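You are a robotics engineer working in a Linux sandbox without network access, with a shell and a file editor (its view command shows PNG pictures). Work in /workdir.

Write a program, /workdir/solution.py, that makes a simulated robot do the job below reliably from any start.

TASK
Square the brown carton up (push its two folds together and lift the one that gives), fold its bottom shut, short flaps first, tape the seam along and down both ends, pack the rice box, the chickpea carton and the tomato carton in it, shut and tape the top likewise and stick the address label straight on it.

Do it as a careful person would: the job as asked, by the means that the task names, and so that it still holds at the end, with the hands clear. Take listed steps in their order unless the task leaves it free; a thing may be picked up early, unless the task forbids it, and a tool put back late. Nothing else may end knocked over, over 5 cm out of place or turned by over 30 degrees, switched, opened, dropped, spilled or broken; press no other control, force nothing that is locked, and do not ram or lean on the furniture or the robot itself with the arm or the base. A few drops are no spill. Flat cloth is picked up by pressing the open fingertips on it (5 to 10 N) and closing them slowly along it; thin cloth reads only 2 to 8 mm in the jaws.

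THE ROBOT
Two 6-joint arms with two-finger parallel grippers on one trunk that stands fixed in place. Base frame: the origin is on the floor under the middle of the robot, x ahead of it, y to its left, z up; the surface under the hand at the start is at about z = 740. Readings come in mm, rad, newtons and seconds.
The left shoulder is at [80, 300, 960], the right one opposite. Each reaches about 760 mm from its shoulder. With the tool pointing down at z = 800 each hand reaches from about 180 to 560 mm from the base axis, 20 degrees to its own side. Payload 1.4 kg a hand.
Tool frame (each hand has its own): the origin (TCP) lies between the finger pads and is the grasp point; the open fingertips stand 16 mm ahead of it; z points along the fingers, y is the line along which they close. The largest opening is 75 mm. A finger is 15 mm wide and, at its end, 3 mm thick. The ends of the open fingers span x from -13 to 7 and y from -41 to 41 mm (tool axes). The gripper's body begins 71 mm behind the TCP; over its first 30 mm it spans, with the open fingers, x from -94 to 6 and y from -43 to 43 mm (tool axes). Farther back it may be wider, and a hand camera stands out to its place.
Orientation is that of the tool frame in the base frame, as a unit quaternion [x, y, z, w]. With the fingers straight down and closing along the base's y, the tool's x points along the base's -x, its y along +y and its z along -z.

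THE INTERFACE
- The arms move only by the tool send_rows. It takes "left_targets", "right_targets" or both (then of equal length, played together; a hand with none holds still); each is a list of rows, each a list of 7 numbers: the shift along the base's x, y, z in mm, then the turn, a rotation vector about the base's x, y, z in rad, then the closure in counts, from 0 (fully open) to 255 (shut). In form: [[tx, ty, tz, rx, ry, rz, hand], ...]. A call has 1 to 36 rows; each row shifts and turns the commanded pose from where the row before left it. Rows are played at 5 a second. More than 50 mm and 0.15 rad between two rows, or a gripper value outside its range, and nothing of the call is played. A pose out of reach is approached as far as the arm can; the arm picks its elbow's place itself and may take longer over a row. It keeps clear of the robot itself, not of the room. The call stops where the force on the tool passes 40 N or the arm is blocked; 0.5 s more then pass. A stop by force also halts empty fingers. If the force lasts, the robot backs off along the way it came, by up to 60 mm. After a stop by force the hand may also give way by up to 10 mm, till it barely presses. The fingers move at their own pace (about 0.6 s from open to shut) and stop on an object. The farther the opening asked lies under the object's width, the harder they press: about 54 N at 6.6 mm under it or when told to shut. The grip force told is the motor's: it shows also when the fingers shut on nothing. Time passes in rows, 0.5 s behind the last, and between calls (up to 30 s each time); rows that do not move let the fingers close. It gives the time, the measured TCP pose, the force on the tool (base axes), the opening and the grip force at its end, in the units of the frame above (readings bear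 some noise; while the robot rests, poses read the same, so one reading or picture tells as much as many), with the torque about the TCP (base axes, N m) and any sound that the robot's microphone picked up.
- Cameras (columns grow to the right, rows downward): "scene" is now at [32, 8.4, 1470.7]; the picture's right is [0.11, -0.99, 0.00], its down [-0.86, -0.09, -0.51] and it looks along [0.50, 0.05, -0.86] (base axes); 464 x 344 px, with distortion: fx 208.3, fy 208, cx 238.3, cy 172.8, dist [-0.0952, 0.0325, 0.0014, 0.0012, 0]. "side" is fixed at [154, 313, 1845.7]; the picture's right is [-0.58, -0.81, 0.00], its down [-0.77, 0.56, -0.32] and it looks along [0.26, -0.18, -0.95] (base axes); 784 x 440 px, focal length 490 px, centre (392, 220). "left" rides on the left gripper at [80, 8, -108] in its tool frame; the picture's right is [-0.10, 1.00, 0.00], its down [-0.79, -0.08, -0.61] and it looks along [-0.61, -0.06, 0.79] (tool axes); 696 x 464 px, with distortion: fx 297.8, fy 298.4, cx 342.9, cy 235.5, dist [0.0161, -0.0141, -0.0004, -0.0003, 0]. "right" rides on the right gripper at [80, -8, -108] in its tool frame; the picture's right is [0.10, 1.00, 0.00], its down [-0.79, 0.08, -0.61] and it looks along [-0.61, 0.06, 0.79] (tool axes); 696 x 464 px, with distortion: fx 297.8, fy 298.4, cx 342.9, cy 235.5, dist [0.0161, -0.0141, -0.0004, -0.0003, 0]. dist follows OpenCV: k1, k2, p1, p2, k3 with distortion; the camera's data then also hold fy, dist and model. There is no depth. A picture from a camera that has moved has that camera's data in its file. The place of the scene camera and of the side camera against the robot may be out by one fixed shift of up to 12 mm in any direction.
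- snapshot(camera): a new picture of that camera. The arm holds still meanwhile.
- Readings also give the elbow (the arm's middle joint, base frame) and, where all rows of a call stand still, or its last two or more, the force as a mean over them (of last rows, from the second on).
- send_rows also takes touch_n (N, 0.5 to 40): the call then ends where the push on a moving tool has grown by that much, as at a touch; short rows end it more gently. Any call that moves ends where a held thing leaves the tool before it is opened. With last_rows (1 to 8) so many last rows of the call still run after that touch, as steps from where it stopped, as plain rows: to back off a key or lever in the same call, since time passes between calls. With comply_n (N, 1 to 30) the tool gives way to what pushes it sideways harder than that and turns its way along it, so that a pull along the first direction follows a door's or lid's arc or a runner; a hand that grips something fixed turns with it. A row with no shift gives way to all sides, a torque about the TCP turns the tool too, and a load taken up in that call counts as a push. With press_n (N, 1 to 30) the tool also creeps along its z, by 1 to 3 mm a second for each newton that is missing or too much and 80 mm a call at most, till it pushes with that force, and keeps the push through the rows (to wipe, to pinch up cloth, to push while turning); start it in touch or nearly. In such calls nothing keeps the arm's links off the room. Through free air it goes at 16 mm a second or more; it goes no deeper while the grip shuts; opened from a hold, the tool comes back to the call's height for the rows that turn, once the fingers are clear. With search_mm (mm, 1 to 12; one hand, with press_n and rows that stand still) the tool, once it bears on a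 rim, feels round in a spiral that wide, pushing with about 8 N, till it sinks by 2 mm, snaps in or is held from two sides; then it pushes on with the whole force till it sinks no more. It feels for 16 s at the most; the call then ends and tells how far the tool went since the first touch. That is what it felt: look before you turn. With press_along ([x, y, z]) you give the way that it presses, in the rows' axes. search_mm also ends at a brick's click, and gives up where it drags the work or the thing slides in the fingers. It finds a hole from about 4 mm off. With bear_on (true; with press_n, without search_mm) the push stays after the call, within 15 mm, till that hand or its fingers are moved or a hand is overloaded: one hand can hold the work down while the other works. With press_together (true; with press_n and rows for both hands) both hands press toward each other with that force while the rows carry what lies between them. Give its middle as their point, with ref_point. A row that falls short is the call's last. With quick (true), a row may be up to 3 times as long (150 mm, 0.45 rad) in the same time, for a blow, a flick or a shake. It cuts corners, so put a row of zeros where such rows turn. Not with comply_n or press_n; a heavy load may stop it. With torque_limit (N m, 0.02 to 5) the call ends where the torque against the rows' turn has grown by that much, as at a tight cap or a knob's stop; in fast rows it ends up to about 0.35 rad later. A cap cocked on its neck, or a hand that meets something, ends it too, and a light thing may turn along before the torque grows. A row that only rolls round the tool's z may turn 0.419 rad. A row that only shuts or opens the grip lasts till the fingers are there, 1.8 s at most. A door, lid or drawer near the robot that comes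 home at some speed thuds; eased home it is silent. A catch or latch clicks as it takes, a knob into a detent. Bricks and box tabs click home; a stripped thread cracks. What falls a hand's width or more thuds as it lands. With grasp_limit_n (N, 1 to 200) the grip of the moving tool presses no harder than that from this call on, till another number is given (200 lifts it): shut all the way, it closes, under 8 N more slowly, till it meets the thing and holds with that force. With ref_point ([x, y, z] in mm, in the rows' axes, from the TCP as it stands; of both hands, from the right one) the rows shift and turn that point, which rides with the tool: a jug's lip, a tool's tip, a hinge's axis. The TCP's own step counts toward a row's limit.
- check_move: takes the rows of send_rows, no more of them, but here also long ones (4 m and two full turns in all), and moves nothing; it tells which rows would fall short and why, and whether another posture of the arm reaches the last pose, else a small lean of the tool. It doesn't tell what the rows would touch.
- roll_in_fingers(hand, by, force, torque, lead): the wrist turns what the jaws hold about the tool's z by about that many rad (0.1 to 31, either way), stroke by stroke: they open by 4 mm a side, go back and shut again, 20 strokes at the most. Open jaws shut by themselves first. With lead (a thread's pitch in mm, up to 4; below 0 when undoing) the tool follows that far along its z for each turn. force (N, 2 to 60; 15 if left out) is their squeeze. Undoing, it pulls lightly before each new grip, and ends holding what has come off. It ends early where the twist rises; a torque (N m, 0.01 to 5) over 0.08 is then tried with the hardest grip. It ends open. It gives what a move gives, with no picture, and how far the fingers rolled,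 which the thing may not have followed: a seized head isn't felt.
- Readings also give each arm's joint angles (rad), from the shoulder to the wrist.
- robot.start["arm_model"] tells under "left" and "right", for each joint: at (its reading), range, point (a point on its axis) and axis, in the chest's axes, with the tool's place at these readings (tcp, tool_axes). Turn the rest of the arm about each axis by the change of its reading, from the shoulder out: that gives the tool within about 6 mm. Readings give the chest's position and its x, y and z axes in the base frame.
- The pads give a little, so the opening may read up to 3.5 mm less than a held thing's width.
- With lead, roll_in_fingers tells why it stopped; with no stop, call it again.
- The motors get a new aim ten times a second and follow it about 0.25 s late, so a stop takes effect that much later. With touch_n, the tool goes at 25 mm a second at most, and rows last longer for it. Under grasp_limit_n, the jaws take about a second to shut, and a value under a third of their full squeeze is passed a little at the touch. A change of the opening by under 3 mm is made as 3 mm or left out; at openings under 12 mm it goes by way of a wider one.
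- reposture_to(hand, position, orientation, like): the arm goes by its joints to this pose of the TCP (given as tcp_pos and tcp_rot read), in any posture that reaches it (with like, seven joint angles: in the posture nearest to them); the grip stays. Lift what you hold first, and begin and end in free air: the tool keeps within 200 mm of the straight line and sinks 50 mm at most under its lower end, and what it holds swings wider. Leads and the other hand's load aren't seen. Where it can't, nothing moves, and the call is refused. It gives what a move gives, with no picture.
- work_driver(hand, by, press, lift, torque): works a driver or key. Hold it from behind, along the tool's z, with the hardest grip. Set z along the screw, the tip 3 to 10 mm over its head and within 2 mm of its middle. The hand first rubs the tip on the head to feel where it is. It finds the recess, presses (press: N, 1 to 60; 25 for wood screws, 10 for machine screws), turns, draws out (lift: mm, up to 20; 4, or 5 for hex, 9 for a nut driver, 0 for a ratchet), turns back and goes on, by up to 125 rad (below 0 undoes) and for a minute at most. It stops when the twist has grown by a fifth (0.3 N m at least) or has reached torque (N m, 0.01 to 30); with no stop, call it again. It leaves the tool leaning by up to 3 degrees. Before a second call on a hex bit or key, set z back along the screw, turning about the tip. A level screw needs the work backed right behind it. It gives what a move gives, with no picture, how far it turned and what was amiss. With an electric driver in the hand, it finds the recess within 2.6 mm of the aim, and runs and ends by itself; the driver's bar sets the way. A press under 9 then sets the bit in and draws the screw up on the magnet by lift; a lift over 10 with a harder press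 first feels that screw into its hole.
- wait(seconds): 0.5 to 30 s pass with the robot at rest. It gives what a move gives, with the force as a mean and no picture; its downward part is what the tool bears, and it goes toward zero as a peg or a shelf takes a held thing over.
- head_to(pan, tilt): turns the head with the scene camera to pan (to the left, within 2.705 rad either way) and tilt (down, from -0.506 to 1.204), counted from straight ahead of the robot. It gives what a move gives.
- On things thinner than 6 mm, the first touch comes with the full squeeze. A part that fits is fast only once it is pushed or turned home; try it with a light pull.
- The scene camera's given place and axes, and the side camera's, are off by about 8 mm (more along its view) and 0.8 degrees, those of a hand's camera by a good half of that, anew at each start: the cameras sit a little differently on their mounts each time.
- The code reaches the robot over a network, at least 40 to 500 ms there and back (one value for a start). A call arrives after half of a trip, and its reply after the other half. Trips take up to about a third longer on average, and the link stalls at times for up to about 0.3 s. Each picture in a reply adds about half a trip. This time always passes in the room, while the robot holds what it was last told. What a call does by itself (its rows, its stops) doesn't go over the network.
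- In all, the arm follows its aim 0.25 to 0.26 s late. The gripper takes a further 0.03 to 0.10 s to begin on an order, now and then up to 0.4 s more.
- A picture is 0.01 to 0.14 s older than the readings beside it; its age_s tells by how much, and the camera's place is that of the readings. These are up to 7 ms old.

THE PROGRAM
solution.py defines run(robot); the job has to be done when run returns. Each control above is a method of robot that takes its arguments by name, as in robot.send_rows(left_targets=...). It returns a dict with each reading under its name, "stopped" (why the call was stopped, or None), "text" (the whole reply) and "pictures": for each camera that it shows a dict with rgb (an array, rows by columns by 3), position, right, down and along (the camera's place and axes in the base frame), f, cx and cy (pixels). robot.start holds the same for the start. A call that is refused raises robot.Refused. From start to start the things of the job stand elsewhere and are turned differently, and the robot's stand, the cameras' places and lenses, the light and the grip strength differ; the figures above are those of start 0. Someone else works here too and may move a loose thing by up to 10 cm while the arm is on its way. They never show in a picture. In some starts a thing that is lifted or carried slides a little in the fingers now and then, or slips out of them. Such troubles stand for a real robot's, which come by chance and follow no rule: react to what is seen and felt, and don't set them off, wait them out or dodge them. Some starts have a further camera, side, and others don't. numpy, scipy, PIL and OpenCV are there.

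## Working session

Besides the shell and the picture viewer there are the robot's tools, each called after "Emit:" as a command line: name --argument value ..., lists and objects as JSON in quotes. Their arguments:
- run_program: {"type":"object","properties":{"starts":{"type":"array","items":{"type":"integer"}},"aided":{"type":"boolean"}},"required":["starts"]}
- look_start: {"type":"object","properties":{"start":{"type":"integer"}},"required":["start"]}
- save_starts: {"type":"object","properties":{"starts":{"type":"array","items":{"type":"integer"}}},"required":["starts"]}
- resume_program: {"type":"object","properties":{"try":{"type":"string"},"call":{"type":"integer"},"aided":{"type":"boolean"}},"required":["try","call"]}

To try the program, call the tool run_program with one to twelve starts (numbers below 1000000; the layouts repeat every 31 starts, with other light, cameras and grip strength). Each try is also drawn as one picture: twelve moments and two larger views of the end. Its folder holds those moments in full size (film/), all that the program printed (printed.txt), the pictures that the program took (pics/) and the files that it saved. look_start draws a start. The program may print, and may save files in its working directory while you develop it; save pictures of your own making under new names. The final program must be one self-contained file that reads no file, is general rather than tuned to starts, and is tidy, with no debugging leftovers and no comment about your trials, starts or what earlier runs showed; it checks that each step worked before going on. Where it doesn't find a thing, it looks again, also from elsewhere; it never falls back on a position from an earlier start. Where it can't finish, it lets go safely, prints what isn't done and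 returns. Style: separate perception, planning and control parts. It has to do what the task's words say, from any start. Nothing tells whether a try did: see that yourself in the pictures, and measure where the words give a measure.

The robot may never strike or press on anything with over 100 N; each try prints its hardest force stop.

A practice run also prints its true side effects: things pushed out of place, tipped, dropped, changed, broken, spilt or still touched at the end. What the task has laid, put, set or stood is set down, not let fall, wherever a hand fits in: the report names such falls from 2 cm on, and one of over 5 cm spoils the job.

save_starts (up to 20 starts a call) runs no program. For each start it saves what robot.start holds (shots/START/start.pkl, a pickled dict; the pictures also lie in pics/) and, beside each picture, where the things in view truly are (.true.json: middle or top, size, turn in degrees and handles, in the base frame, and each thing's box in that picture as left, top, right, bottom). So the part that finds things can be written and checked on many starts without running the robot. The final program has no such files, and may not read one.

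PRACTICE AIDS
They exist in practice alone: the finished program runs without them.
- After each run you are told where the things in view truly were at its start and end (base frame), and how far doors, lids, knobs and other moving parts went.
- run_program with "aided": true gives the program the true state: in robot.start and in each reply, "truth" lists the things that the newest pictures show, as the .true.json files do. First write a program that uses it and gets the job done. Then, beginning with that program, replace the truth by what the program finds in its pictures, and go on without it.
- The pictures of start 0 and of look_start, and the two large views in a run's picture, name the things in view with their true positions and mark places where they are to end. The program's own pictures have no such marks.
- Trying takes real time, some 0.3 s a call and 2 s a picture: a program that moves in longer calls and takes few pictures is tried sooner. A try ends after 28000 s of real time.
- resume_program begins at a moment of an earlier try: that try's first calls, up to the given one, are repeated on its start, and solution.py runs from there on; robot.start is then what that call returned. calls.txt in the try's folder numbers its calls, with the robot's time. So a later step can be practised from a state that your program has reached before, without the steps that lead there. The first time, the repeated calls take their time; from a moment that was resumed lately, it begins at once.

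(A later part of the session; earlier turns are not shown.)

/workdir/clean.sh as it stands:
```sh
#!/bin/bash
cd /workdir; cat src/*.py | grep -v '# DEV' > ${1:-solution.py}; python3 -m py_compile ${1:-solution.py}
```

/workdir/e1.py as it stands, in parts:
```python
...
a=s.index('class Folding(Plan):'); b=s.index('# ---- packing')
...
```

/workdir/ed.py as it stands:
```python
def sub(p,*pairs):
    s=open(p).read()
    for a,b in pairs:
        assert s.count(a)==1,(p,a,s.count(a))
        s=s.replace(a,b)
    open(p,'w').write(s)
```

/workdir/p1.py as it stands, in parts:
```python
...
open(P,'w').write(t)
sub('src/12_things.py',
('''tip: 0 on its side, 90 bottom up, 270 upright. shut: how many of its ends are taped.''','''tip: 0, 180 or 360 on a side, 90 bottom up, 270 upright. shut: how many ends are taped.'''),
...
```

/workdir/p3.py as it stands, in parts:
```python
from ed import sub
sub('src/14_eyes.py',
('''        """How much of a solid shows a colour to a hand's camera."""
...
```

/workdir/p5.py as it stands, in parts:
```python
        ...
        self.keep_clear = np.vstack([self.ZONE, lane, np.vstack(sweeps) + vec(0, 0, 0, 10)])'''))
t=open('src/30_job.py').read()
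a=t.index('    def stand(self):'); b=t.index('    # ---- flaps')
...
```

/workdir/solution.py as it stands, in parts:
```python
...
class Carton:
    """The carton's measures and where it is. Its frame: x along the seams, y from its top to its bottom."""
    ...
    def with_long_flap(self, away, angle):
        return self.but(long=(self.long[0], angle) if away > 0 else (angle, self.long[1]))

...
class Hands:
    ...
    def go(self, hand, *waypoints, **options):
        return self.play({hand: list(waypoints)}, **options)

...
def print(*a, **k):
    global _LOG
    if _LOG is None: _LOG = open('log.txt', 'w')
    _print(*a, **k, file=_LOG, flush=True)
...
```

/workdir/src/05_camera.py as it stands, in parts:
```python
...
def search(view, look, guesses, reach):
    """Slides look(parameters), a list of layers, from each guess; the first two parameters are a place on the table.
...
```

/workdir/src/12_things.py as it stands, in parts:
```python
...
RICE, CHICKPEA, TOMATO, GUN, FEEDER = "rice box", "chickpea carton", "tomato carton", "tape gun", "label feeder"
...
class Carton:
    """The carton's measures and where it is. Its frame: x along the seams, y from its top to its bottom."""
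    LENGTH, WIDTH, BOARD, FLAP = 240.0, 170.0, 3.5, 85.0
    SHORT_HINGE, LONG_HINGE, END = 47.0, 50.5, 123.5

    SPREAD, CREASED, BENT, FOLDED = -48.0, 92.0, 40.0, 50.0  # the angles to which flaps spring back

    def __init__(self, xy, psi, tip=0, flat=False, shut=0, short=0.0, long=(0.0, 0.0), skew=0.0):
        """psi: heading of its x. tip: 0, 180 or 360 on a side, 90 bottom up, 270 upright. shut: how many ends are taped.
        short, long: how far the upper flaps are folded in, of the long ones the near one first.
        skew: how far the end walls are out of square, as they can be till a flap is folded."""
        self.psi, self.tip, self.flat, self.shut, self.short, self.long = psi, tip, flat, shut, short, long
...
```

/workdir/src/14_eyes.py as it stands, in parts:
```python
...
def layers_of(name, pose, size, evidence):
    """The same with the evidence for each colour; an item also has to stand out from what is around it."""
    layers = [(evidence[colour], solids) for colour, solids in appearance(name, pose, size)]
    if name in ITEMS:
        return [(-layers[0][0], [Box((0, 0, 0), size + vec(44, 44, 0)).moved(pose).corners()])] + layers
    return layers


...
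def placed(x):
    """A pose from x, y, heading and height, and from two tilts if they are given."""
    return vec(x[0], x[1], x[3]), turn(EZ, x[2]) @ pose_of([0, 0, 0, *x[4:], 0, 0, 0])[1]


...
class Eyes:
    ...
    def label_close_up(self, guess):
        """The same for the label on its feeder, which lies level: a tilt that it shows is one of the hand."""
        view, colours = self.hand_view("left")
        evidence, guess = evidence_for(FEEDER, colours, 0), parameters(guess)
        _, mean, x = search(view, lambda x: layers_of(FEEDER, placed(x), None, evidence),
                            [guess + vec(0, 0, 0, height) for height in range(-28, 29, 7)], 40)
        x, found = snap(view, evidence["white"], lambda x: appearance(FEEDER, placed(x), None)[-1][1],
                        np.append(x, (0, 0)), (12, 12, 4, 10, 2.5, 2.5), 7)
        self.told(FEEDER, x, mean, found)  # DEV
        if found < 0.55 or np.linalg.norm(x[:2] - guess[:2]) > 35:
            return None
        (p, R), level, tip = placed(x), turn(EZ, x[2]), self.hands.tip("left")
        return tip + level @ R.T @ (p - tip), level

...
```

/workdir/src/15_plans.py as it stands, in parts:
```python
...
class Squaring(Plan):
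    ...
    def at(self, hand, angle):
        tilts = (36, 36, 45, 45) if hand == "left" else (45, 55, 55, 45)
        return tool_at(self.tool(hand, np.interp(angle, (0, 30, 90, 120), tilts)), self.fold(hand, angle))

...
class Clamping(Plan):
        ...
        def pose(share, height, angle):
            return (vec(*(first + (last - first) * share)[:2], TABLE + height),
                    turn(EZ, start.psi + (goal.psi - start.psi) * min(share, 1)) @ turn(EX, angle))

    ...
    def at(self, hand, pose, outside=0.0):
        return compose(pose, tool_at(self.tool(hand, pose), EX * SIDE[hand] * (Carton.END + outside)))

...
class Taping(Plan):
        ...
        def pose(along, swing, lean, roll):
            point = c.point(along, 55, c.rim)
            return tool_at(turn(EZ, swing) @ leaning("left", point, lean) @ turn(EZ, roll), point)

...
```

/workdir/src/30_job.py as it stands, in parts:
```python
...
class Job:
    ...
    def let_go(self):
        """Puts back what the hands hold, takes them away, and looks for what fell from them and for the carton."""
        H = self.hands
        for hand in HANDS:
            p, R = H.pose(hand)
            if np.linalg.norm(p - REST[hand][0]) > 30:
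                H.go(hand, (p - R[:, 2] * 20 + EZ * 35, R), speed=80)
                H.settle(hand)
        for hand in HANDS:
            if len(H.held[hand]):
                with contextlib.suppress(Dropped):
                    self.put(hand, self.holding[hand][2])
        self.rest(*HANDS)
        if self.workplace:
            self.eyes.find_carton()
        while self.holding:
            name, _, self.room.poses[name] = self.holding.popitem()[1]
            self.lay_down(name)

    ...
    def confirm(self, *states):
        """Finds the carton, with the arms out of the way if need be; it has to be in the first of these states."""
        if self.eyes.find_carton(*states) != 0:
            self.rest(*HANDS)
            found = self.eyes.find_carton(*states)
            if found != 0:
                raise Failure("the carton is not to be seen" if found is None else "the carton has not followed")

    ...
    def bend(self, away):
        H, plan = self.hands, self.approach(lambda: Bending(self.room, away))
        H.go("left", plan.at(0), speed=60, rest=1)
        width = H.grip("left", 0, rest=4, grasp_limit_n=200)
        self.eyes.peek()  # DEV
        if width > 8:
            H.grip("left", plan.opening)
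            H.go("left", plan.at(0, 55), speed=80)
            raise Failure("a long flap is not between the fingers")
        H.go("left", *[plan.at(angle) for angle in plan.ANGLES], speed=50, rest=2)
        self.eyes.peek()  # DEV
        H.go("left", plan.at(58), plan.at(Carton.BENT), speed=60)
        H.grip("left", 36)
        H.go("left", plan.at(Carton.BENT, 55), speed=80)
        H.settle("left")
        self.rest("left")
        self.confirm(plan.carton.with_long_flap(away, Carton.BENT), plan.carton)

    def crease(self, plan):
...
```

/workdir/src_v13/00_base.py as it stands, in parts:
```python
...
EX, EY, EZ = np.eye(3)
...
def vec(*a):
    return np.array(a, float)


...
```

```bash
cd /workdir && cp -r src src_v14; sed -n '/^class Labelling/,$p' src/15_plans.py; for f in runs/0[789]*/log.txt runs/101*/log.txt; do grep -h "   label" $f | tail -1 | awk '{gsub(/[\[\]]/," "); if ($5>0.4) printf "%s ", $4}'; done; echo; for d in runs/0[6789]*; do n=$(awk '/^=== MARK/{k=$5} k==14' $d/log.txt 2>/dev/null | grep -c "picture scene"); [ "$n" -ge 7 ] && echo -n "$d:$n "; done; echo; awk '/^=== MARK/{k=$5} k==14' runs/101_start367/log.txt | cut -c1-130 | head -32
```

```text
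class Labelling(Plan):
    """The left hand pinches the label's free end and lays it on the near half of the top; the right one presses it down."""
    ACROSS, PITCH, DEPTH = -36.0, 30.0, 15.0

    def __init__(self, room):
        c = self.carton = room.carton
        self.place = c.point(0, self.ACROSS, c.rim), turn(EZ, heading(-c.ahead))

        def score(choice):
            self.pitch, self.roll = choice
            taking = [self.taking(room.poses[FEEDER], *at) for at in ((0, 0), (0, 70), (30, 0), (45, 85))]
            return min(fitness("left", taking, 30, room.boxes(FEEDER)),
                       fitness("left", [self.laying(5), self.laying(90)], 0, room.boxes("carton"))) - self.pitch / 300

        score(self.choose(itertools.product((10, 20, 30, 40), (1, -1)), score))

    def pinch(self, pitch):
        """The left tool in the label's frame."""
        return tool_at(turn(EX, -pitch) @ frame(EY, EZ * self.roll), EY * (self.DEPTH - LABEL[1] / 2))

    def taking(self, label, back=0.0, height=0.0):
        p, R = compose(label, self.pinch(self.pitch))
        return p - label[1][:, 1] * back + EZ * height, R

    def laying(self, height, back=0.0):
        p, R = compose(self.place, self.pinch(self.PITCH))
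        return p + EZ * height + self.carton.left * back, R

    def pressing(self, along, across):
        c = self.carton
        return tool_at(along_seam("right", c, 30, 10), c.point(along, self.ACROSS + across, c.rim))


REST = {h: (vec(135, SIDE[h] * 565, 990), turn(EZ, SIDE[h] * 74) @ frame(vec(0.3, 0, -1), EY)) for h in HANDS}
-0.9 1.1 -0.1 2.1 -1. -1.4 1.2 1.2 3. 0.2 3.2 0.8 -0. -4.9 2.8 -1.3 0.6 0.4 -0.2 -0.6 5.2 3.4 -0.7 2. -1. -0.4 -0.5 1.6 
runs/077_start209:11 runs/077_start210:8 runs/077_start212:20 runs/077_start213:8 runs/077_start217:8 runs/079_start219:8 runs/079_start220:8 runs/079_start225:8 runs/079_start238:8 runs/088_start228:8 runs/088_start229:8 runs/088_start233:8 runs/088_start236:8 runs/088_start237:8 runs/088_start249:8 runs/088_start255:8 
=== MARK 474 step 14 stick the label on t 1064
475 picture scene
   C=0 tip 270 [ 459.  -112.3] 96.6   (3170 0.88 0.99)  
476 picture scene
   label [ 88.4 132.7 -90. ] -1.0
477 picture scene
   saw labe [568 333 -74] [0.71, 0.91] ERR [4.1 0.5 0. ] 0
    plan Labelling 0.9
478 t1069.6 | l [471 305 908] e[-1.4 -1.8 1.4] r[0 0 0] F[-1 1 0] o26.0 
479 picture left
   saw labe [563 329 -75] [0.66, 0.98] ERR [ -1.   -2.5 -16.8] -2
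480 t1071.7 | l [475 302 860] e[1.6 2.3 -1. ] r[0 0 0] F[0 0 0] o26.0 
481 picture left
   saw labe [565 328 -75] [0.65, 0.98] ERR [  1.4  -3.6 -17.2] -2
482 t1073.7 | l [485 305 809] e[-0.9 -1.  0.6] r[0 0 0] F[0 0 1] o26.0 
483 t1075.4 | l [514 313 809] e[0.5 1. 0.1] r[0 -1 0] F[-1 1 0] o26.0 
484 t1077.7 | l [514 313 809] e[4.6 1.1 7.9] r[0 -2 0] F[-1 1 3] o0.3 
485 t1079.4 | l [514 313 834] e[1.3 -0. -1.4] r[0 0 -1] F[1 0 -2] o0.3 
486 t1081.3 | l [514 313 899] e[0.6 0.8 -2.9] r[0 0 0] F[0 0 -1] o0.3 
487 picture left
488 t1085.1 | l [418 -61 952] e[0.5 1. -1.5] r[0 0 0] F[0 0 1] o0.3 
489 t1086.6 | l [419 -74 922] e[0. 0.4 0.7] r[0 0 0] F[0 1 0] o0.3 
490 t1089.7 | l [418 -61 858] e[-0.4 -1.6 0.2] r[0 0 0] F[-1 1 1] o0.3 
491 t1095.0 | r [426 -159 899] e[-2. -1.4 0.8] r[0 0 0] F[0 1 1] o0.0 
492 t1096.2 | r [426 -159 879] e[0.2 0.1 0.8] r[0 0 0] F[0 0 0] o0.0 
493 t1097.9 | r [426 -158 865] e[0. 0. 0.] r[0 0 0] F[-1 0 0] o0.0 TOUCH2r
494 t1099.0 | r [419 -163 860] e[6.2 4.4 4.5] r[1 -1 1] F[2 0 6] o0.0 
495 t1100.8 | l [418 -61 858] e[-0.3 -1.  0.5] r[0 1 1] F[0 1 0] o14.2 
496 t1103.0 | l [414 -31 860] e[0.2 -0.7 -0.6] r[0 1 1] F[2 0 -1] o14.2 
497 t1104.6 | l [409 19 892] e[-0.2 -1.6 -1.7] r[0 1 1] F[2 -1 0] o14.2 
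498 t1110.1 | l [135 565 990] e[1.5 1.1 0.9] r[0 0 0] F[0 0 -1] o14.2 
499 t1111.2 | r [426 -159 887] e[1.2 -0.7 -1.3] r[0 0 0] F[-1 0 0] o0.0 
```

```bash
cd /workdir && awk '/^=== MARK/{k=$5} k==12' runs/101_start393/log.txt | grep -v picture | sed -E 's/ +/ /g' | cut -c1-200 | head -90
```

```text
=== MARK 370 step 12 shut the top t 849
 plan Creasing 1.0
371 t855.2 | l [477 193 862] e[1.9 1.5 1.6] r[0 0 0] F[0 0 0] o0.0 
372 t860.5 | r [476 -192 863] e[-4.3 0.5 -0.8] r[0 1 0] F[0 0 0] o0.0 
 moved=False tip 270 [464. 0.4] 85.6 (7074 0.79 0.89) (7074 0.79 0.89) ERR [ 5.9 -2.2] -0.3 miss 3 btf=0 fbf=90 ftf=-1 lbf=89 ltf=-49 lw=87 rbf=89 rtf=-45 rw=87
 plan Folding 0.86
374 t865.8 | l [467 72 856] e[2.2 -2.3 5.2] r[-2 -1 -1] F[-2 1 3] o0.0 | r [485 -71 856] e[3.1 -1.1 2.6] r[0 0 0] F[-2 -2 2] o0.0 
375 t867.1 | r [485 -71 845] e[2.9 0.1 3.9] r[1 0 0] F[-2 -1 4] o0.0 
376 t869.0 | r [465 -91 822] e[21.1 16.4 16.7] r[5 -5 1] F[0 1 10] o0.0 
377 t870.2 | r [465 -91 816] e[26.8 19.7 20.3] r[6 -7 2] F[1 1 12] o0.0 
378 t873.9 | l [471 125 795] e[-1.3 -23.7 -2.8] r[-6 0 -1] F[-4 -7 4] o0.0 
379 t877.5 | l [468 82 949] e[-0.7 -0.6 0.7] r[0 0 0] F[0 -1 0] o0.0 
380 t881.9 | l [321 -10 917] e[-1.2 -0.1 -2.6] r[0 1 0] F[0 -1 0] o0.0 
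381 t883.2 | l [344 -12 917] e[0.2 1.2 0.1] r[0 0 0] F[-1 1 0] o0.0 
382 t885.9 | l [411 -15 882] e[-2.5 -0.3 1.6] r[1 0 0] F[-6 2 6] o0.0 | r [453 -91 814] e[29.4 24.2 21.6] r[7 -7 2] F[-1 2 14] o0.0 
383 t888.2 | r [470 -161 950] e[4.6 -1.5 -2.1] r[0 0 0] F[-1 0 -2] o0.0 
384 t889.8 | l [411 -13 840] e[10.9 -5.5 24.7] r[-3 -6 2] F[-3 0 11] o0.0 
385 t891.2 | l [401 -7 825] e[20.4 -11.4 37.7] r[-4 -10 2] F[-3 -1 16] o0.0 
386 t892.5 | l [401 -7 834] e[19.8 -12.7 30.4] r[-4 -8 1] F[3 -2 8] o0.0 
387 t894.5 | l [419 -18 943] e[-2.1 0.8 -0.3] r[1 -1 0] F[0 0 -1] o0.0 
388 t902.1 | l [135 565 990] e[3. -0.1 0.4] r[1 0 0] F[0 0 0] o0.0 
389 t907.2 | r [135 -565 990] e[0.1 1. 0.4] r[0 0 0] F[0 -1 1] o0.0 
 C=0 tip 270 [469.8 -0.3] 85.8 (50.0, 0.0) (5367 0.77 0.87) 
 plan Carrying 1.0
391 t912.5 | l [478 173 812] e[-1.4 -0. 0. ] r[0 0 0] F[1 1 0] o0.0 
392 t917.1 | r [453 -173 812] e[2.1 -0.3 0.5] r[0 0 0] F[1 0 1] o0.0 
 moved=False tip 270 [469.7 -0.5] 85.8 (50.0, 0.0) (5651 0.81 0.88) (5651 0.81 0.88) ERR [ 7.1 -1.2] 0.4 miss 2 bbf=90 btf=50 bw=92 fbf=90 lbf=89 ltf=96 lw=87 rbf=89 rtf=88 rw=87
394 t919.3 | l [476 143 812] e[-0. -1.3 -0.2] r[0 0 0] F[-1 0 0] o0.0 | r [455 -143 812] e[-3.1 0.2 -1.2] r[0 0 0] F[0 1 0] o0.0 
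395 t921.6 | l [476 133 808] e[0. 0. 0.] r[0 0 0] F[0 9 4] o0.0 | r [455 -134 806] e[0. 0. 0.] r[0 0 0] F[-4 -9 3] o0.0 
396 t923.2 | l [476 111 815] e[0. 0. 0.] r[0 0 0] F[2 8 -2] o0.0 | r [458 -154 816] e[0. 0. 0.] r[0 0 0] F[0 -6 -2] o0.0 
397 t924.9 | l [468 65 817] e[0. 0. 0.] r[0 0 0] F[2 12 4] o0.0 | r [468 -197 818] e[0. 0. 0.] r[0 0 0] F[1 -6 -1] o0.0 
398 t926.5 | l [459 20 818] e[0. 0. 0.] r[0 0 0] F[-1 14 7] o0.0 | r [477 -239 820] e[0. 0. 0.] r[0 0 0] F[-1 -6 2] o0.0 
399 t928.2 | l [460 18 806] e[0. 0. 0.] r[0 0 0] F[-2 13 10] o0.0 | r [479 -242 802] e[0. 0. 0.] r[0 0 0] F[-1 -7 4] o0.0 
 spans [244 243 239 237 238]
400 t930.6 | l [441 61 812] e[-12.7 -13.3 2.3] r[-3 2 -3] F[0 0 0] o0.0 | r [474 -285 812] e[-9.9 10.3 3.9] r[3 2 1] F[-1 1 0] o0.0 
 C=0 tip 270 [ 462.8 -112. ] 93.8 (50.0, 0.0) (5915 0.85 0.95) ERR [6.5 0.9] 0.3 miss 2 bbf=90 btf=50 bw=92 fbf=90 lbf=89 ltf=96 lw=87 rbf=89 rtf=88 rw=87
402 t936.8 | l [135 565 990] e[1.6 1.5 0.1] r[-1 0 0] F[1 0 -2] o0.0 
403 t940.6 | r [135 -565 990] e[-1.7 -0.9 0.5] r[0 0 0] F[0 -1 2] o0.0 
 plan Bending 0.44
404 t946.1 | l [537 58 910] e[-3.2 2.1 -4.1] r[0 0 0] F[0 0 1] o55.7 
 moved=False tip 270 [ 462.8 -112.4] 94.1 (50.0, 0.0) (5984 0.85 0.91) (5984 0.85 0.91) ERR [6.2 0.1] 0.4 miss 2 bbf=90 btf=50 bw=92 fbf=90 ftf=-1 lbf=89 ltf=96 lw=87 rtf=88
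406 t948.7 | l [540 3 910] e[1.9 -3.8 2.4] r[0 0 -1] F[0 0 -1] o55.7 
407 t951.0 | l [540 3 910] e[-0.1 -3.2 0.3] r[0 0 -1] F[-1 1 1] o2.6 
408 t954.5 | l [482 -11 892] e[0. 0. 0.] r[0 0 0] F[-2 1 3] o3.7 stopped in row 13 (left hand): FORCE 47 N
409 t956.3 | l [497 0 894] e[-2.4 -7.7 8.7] r[-2 -1 -1] F[0 0 1] o2.6 
410 t958.2 | l [497 0 894] e[0.6 -2.8 4.4] r[-1 -1 0] F[0 0 0] o35.6 
411 t959.8 | l [494 55 894] e[0.9 0.3 1.3] r[0 -1 1] F[2 0 -1] o35.6 
412 t965.5 | l [135 565 990] e[1.2 0.5 0.1] r[0 0 0] F[-1 -2 -1] o35.6 
 C=0 tip 270 [ 483.3 -121. ] 94.4 (50.0, 40.0) (4428 0.81 0.60) (3888 0.55 0.63) 
 plan Folding 0.75
414 t973.0 | l [558 -24 930] e[3.5 -0.5 0. ] r[0 -1 0] F[0 -1 0] o0.0 
 moved=False tip 270 [ 483.6 -121. ] 94.5 (50.0, 40.0) (4617 0.85 0.57) (4617 0.85 0.57) ERR [29. 0.1] -0.2 miss 2 bbf=90 btf=50 bw=92 fbf=90 ftf=26 lbf=89 ltf=96 lw=87 rbf=89 rtf=88
416 t976.6 | l [499 -21 842] e[24.8 -11.9 30.2] r[-5 -7 1] F[4 2 10] o0.0 
417 t978.1 | l [492 -11 827] e[3.4 -2.1 5.7] r[-1 -1 0] F[1 1 1] o0.0 
418 t979.6 | l [492 -11 806] e[1.1 -0.5 4.1] r[0 -1 0] F[1 1 2] o0.0 
!!! Failure('a long flap is not under the fingertips')
419 t981.3 | l [487 0 860] e[-3.3 -1. -3.2] r[0 1 0] F[-1 0 0] o0.0 
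420 t987.1 | l [135 565 990] e[-2. 1.4 3.8] r[0 0 0] F[0 3 1] o0.0 
 C=0 tip 270 [ 443.1 -125.6] 108.8 (50.0, 40.0) (4751 0.82 0.61) (4777 0.83 0.58) 
 plan Folding 0.91
422 t994.2 | l [495 -11 931] e[1.2 -0.4 0.1] r[0 0 0] F[-1 0 -1] o0.0 
 moved=False tip 270 [ 442.6 -125.8] 109.7 (50.0, 40.0) (4987 0.86 0.58) (4987 0.86 0.58) ERR [16.1 2.2] 1.5 miss 3 bbf=90 btf=50 bw=92 fbf=90 ftf=26 lbf=89 ltf=96 lw=87 rbf=89 rtf=88 rw=87
424 t997.7 | l [441 -22 846] e[3.1 0.3 1.6] r[0 -1 0] F[0 0 1] o0.0 
425 t999.1 | l [437 -13 836] e[3.5 -1.6 2.2] r[-1 -1 0] F[2 0 0] o0.0 
426 t1000.6 | l [437 -13 820] e[1.8 0.7 2.1] r[0 -1 0] F[1 0 0] o0.0 
!!! Failure('a long flap is not under the fingertips')
427 t1002.2 | l [439 1 872] e[-1. -0. -0.5] r[0 0 0] F[2 -2 -1] o0.0 
428 t1008.3 | l [135 565 990] e[1.1 0.2 -1.8] r[0 0 0] F[1 1 0] o0.0 
 C=0 tip 270 [ 410.7 -137.7] 118.6 (50.0, 40.0) (4984 0.84 0.88) 
 plan Folding 0.96
430 t1015.0 | l [448 -18 933] e[0.8 1.6 3.4] r[0 0 0] F[1 1 0] o0.0 
 moved=False tip 270 [ 410.8 -137.7] 118.7 (50.0, 40.0) (5143 0.86 0.87) (5143 0.86 0.87) ERR [6.3 0.7] -0.7 miss 3 bbf=90 btf=50 bw=92 fbf=90 ftf=26 lbf=89 ltf=96 lw=87 rbf=89 rtf=88 rw=87
432 t1018.5 | l [399 -37 847] e[-4.9 -6.9 19.1] r[-4 2 0] F[1 9 20] o0.0 
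433 t1020.1 | l [398 -28 837] e[-4. -15.2 27.6] r[-7 2 0] F[2 10 26] o0.0 
434 t1021.3 | l [398 -28 846] e[-3.4 -14.9 20.9] r[-7 2 0] F[1 5 17] o0.0 
435 t1023.4 | l [400 -44 945] e[0.2 -1.6 -2.1] r[0 0 0] F[0 0 0] o0.0 
436 t1029.8 | l [135 565 990] e[1.4 -1.7 1.4] r[0 0 0] F[1 2 0] o0.0 
 C=0 tip 270 [ 406.3 -138.4] 119.4 (50.0, 50.0) (5019 0.84 0.95) 
```

```bash
cd /workdir && for r in 088_start233 088_start237 088_start228; do awk '/^=== MARK/{k=$5} k==14' runs/$r/log.txt | grep -E "picture scene|  label" | tr '\n' ' ' | sed 's/picture scene//g; s/  */ /g'; echo; done; a=$(for r in 088_start233 088_start237; do awk '/^=== MARK/{k=$5} k==14' runs/$r/log.txt | grep "picture scene" | sed -n '4p;5p;8p' | awk -v r=$r '{printf "%s:%s ", r, $1}'; done); python3 crop.py 190 70 340 200 4 3 $a; sed -n '/^class Bending/,/^class Folding/p' src/15_plans.py
```

```text
549 550 label [83.9 99.9 80. ] -0.98 551 565 567 576 597 598 label [ -4.6 -31.5 0.2] 0.87 
475 476 label [-102.2 80.1 70. ] -0.99 477 491 493 502 523 524 label [ -8.7 -31.2 0.8] 0.86 
476 477 label [-75.6 78.6 -40. ] -0.97 478 492 494 503 524 525 label [ 2. -36.6 1.2] 0.82 
class Bending(Plan):
    """The left fingers pinch the end of the near (away = -1) or far (away = 1) long flap and turn it about its hinge.
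    Pushed instead, an upright flap would tip the light carton over."""
    opening, ANGLES, DEPTH, OUT = 56.0, (0, 25, 50, 76), 24.0, 58.0

    def __init__(self, room, away):
        self.carton, self.away, boxes = room.carton, away, room.boxes("carton")

        def score(choice):
            self.tilt, self.roll = choice
            return fitness("left", [self.at(a) for a in self.ANGLES] + [self.at(0, 55), self.at(Carton.BENT, 55)],
                           self.opening, boxes) - self.tilt / 300 + self.roll / 50

        score(self.choose(itertools.product((0, 10, 20, 30), (1, -1)), score))
        self.paths = {"left": [self.at(0, 55), self.at(0)]}

    def at(self, angle, back=0.0):
        c = self.carton
        point = c.on_long_flap(self.away, angle, c.LENGTH / 2 - self.DEPTH + back, self.OUT)
        inward = unit(c.on_long_flap(self.away, angle, 0, 0) - c.on_long_flap(self.away, angle, 0, 1))
        return tool_at(frame_zx(inward * np.tan(np.radians(self.tilt)) - c.left, inward * self.roll), point)


class Folding(Plan):
```

View /workdir/v/a.png

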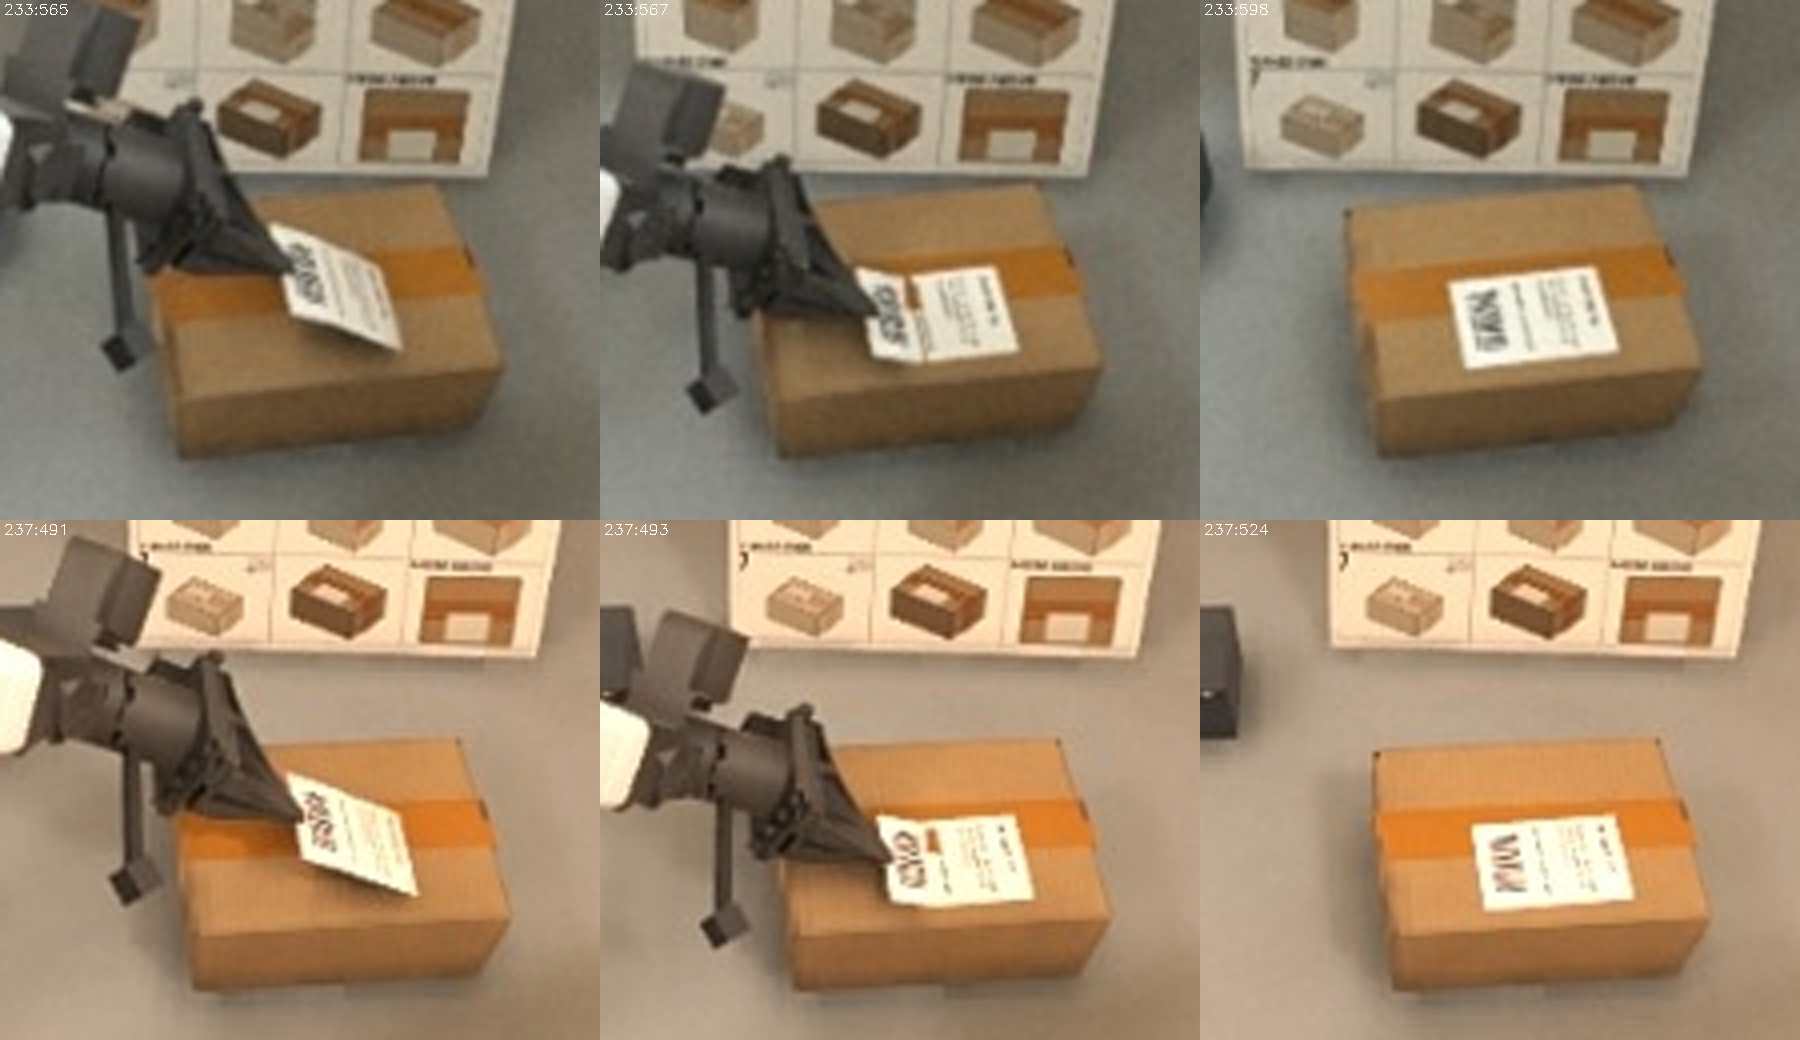

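```bash
cd /workdir && python3 - <<'E'
exec(open('ed.py').read())
sub('src/30_job.py',
('''        H.go("left", *[plan.at(angle) for angle in plan.ANGLES], speed=50, rest=2)
''','''        through = H.go("left", *[plan.at(angle) for angle in plan.ANGLES], speed=50, rest=2)
'''),
('''        self.confirm(plan.carton.with_long_flap(away, Carton.BENT), plan.carton)
''','''        self.confirm(plan.carton.with_long_flap(away, Carton.BENT * (1.0 if through else 0.65)), plan.carton)
'''))
E
sed -n '/^class Folding/,/^class HeldFolding/p' src/15_plans.py | head -40; ./dryall.sh 10 17 2>&1 | tail -5; ./clean.sh; python3 - <<'E'
import ast,re,collections
s=open('/workdir/solution.py').read(); t=ast.parse(s)
names=collections.Counter(re.findall(r'[A-Za-z_]\w*',s))
for n in ast.walk(t):
    if isinstance(n,(ast.FunctionDef,ast.ClassDef)) and names[n.name]<2: print('unused',n.name)
    if isinstance(n,ast.Name) and isinstance(n.ctx,ast.Store) and names[n.id]<2: print('unused var',n.id,n.lineno)
    if isinstance(n,ast.Attribute) and isinstance(n.ctx,ast.Store) and names[n.attr]<2: print('unused attr',n.attr,n.lineno)
for f in ast.walk(t):
    if isinstance(f,ast.FunctionDef):
        st={n.id for n in ast.walk(f) if isinstance(n,ast.Name) and isinstance(n.ctx,ast.Store)}|{a.arg for a in f.args.args}
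        ld={n.id for n in ast.walk(f) if isinstance(n,ast.Name) and isinstance(n.ctx,ast.Load)}
        u=st-ld-{'_','self'}
        if u: print(f.name,u)
print(len(s.splitlines()),max(map(len,s.splitlines())))
E
grep -n "print\|open(" solution.py; head -16 solution.py
```

```text
class Folding(Plan):
    """The closed left fingertips push a long flap from an angle on till it is shut."""
    FORCE = 4.5

    def __init__(self, room, away, first=36, along=80, holding=None):
        """holding: where the right hand holds a short flap down meanwhile."""
        c = self.carton = room.carton
        self.away, self.angles = away, np.arange(first, 91, 18)
        points = [c.on_long_flap(away, a, along, np.interp(a, (0, 36, 90), (64, 62, 54))) for a in self.angles]
        points = [points[0] - unit(self.push(first)) * gap for gap in (45, 22)] + points + [points[-1] + EZ * 75]
        boxes, opposite = room.boxes("carton"), c.long_flap(-away, c.long[away < 0])

        def path(choice):
            R = along_seam("left", c, choice[0], 0) @ turn(EX, -choice[1]) @ turn(EZ, choice[2])
            return [tool_at(R, point) for point in points]

        def score(choice):
            poses = path(choice)
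            margin = reach("left", poses) / 0.3
            if margin <= 0:
                return margin
            s = spheres_at("left", poses, 0)
            palm = s[:, 2 * len(FINGER):]
            gaps = [clearance(s, boxes), clearance(s[2:], [opposite]), clearance(palm, [c.body()]),
                    *[clearance(palm[k], [c.long_flap(away, a)]) for k, a in enumerate(self.angles, 2)]]
            if holding:
                gaps.append(gap_between(s[:6], spheres_at("right", [holding], 0)).min() / 2)
            return min(1.0, margin, min(gaps) / 25) - 0.3 + 0.3 * poses[0][1][:, 2] @ unit(self.push((first + 90) / 2))

        poses = path(self.choose(itertools.product((15, 30, 45, 58), (-15, 0, 15, 30, 45), (-90, -45, 0, 45, 90)), score))
        self.paths = {"left": poses[:2]}
        self.arc = [pose + ([(self.push(a), TIP)],) for a, pose in zip(self.angles, poses[2:])]

    def push(self, angle):
        return (-self.carton.ahead * self.away * np.cos(np.radians(angle)) - EZ * np.sin(np.radians(angle))) * self.FORCE

    def against(self, pose, force):
        """Waypoints at which the right fingertips, bearing down at a pose, take up the push."""
        return [pose + ([(-self.push(a) * vec(1, 1, 0) - EZ * force, TIP)],) for a in self.angles]

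10 step ['16'] ['228'] ['[380. -25.  90.]'] moves 1 []  []
17 step ['16'] ['270'] ['[472. -25.  90.]'] moves 1 ['Parking0.38', 'Taking0.38', 'Taking0.38']  []
unused __getitem__
unused var SHORT_HINGE 487
label_close_up {'mean'}
tool {'pose'}
draw_near {'R'}
2626 144
310:        """The same with print of up to so many pixels filled in, and the white within rim pixels of the colour counted in."""
2620:            print("Not done: %s (%s)." % ("; ".join(name for name, _ in steps[k:]), failure))
2626:            print("Not done: %s (%s)." % (what, failure))
import contextlib
import copy
import itertools

import cv2
import numpy as np
from scipy.sparse.csgraph import dijkstra
from scipy.spatial.transform import Rotation as Rot

HANDS = ("left", "right")
SIDE = {"left": 1.0, "right": -1.0}
EX, EY, EZ = np.eye(3)
TABLE = 740.0
TIP = np.array([1.0, 0.0, 16.0])  # the fingertips in the tool frame
```

```bash
cd /workdir && grep -n "SHORT_HINGE" dev.py src/*.py | cut -c1-140; grep -n -A6 "def tool(" src/*.py | cut -c1-170; python3 - <<'E'
exec(open('ed.py').read())
sub('src/12_things.py',('SHORT_HINGE, LONG_HINGE, END = 47.0, 50.5, 123.5','LONG_HINGE, END = 50.5, 123.5'))
sub('src/14_eyes.py',('''        _, mean, x = search(view, lambda x: layers_of(FEEDER, placed(x), None, evidence),
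                            [guess + vec(0, 0, 0, height) for height in range(-28, 29, 7)], 40)''','''        x = search(view, lambda x: layers_of(FEEDER, placed(x), None, evidence),
                   [guess + vec(0, 0, 0, height) for height in range(-28, 29, 7)], 40)[2]'''),
('self.told(FEEDER, x, mean, found)','self.told(FEEDER, x, found)'))
sub('src/30_job.py',('''        p, R = H.pose(hand)
        H.go(hand, (p + EZ * 10''','''        p = H.pose(hand)[0]
        H.go(hand, (p + EZ * 10'''))
E
```

```text
src/12_things.py:23:    SHORT_HINGE, LONG_HINGE, END = 47.0, 50.5, 123.5
src/15_plans.py:228:    def tool(self, hand, tilt):
src/15_plans.py-229-        c = self.carton
src/15_plans.py-230-        R = turn(c.ahead, -SIDE[hand] * tilt)
src/15_plans.py-231-        R = R @ turn(c.left, -self.lean) if hand == "left" else turn(EZ, -self.swing) @ R
src/15_plans.py-232-        return R @ frame(-EZ, c.left)
src/15_plans.py-233-
src/15_plans.py-234-    def spoke(self, angle):
--
src/15_plans.py:337:    def tool(self, hand, pose):
src/15_plans.py-338-        back, splay = self.holds[hand]
src/15_plans.py-339-        sine = np.sin(np.radians(splay))
src/15_plans.py-340-        sine /= max(1, -(pose[1] @ back)[2] * sine / np.sin(np.radians(self.DIP)))
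src/15_plans.py-341-        return frame_zx(-SIDE[hand] * EX * np.sqrt(1 - sine ** 2) + back * sine, -back)
src/15_plans.py-342-
src/15_plans.py-343-
--
src/15_plans.py:367:    def tool(self, hand, pose):
src/15_plans.py-368-        return self.tools[hand]
src/15_plans.py-369-
src/15_plans.py-370-
src/15_plans.py-371-def carrying(room, goal):
src/15_plans.py-372-    """The limp carton needs open fingers, unless it lies on its side where they cannot reach it."""
src/15_plans.py-373-    plans = (Standing(room, goal, slant) for slant in (0, 9, 18)) if goal.limp else ()
--
src/15_plans.py:416:    def tool(angle):
src/15_plans.py-417-        tilt = np.interp(angle, (10, 40, 100, 145, 175, 186), (first[0], 60, 40, 22, 4, -5))
src/15_plans.py-418-        lean, swing = (np.interp(angle, (45, 100), ends) for ends in zip(first[1:], (10, 0)))
src/15_plans.py-419-        return turn(EZ, swing) @ along_seam(hand, carton, tilt, lean - across / 5)
src/15_plans.py-420-
src/15_plans.py-421-    return [tool_at(tool(angle), carton.on_short_flap(SIDE[hand], angle, across, 60)) for angle in angles]
src/15_plans.py-422-
```

```bash
cd /workdir && ./clean.sh && cp solution.py clean_v14.py && rm -rf src_v14 && cp -r src src_v14
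```

```text
(no output)
```

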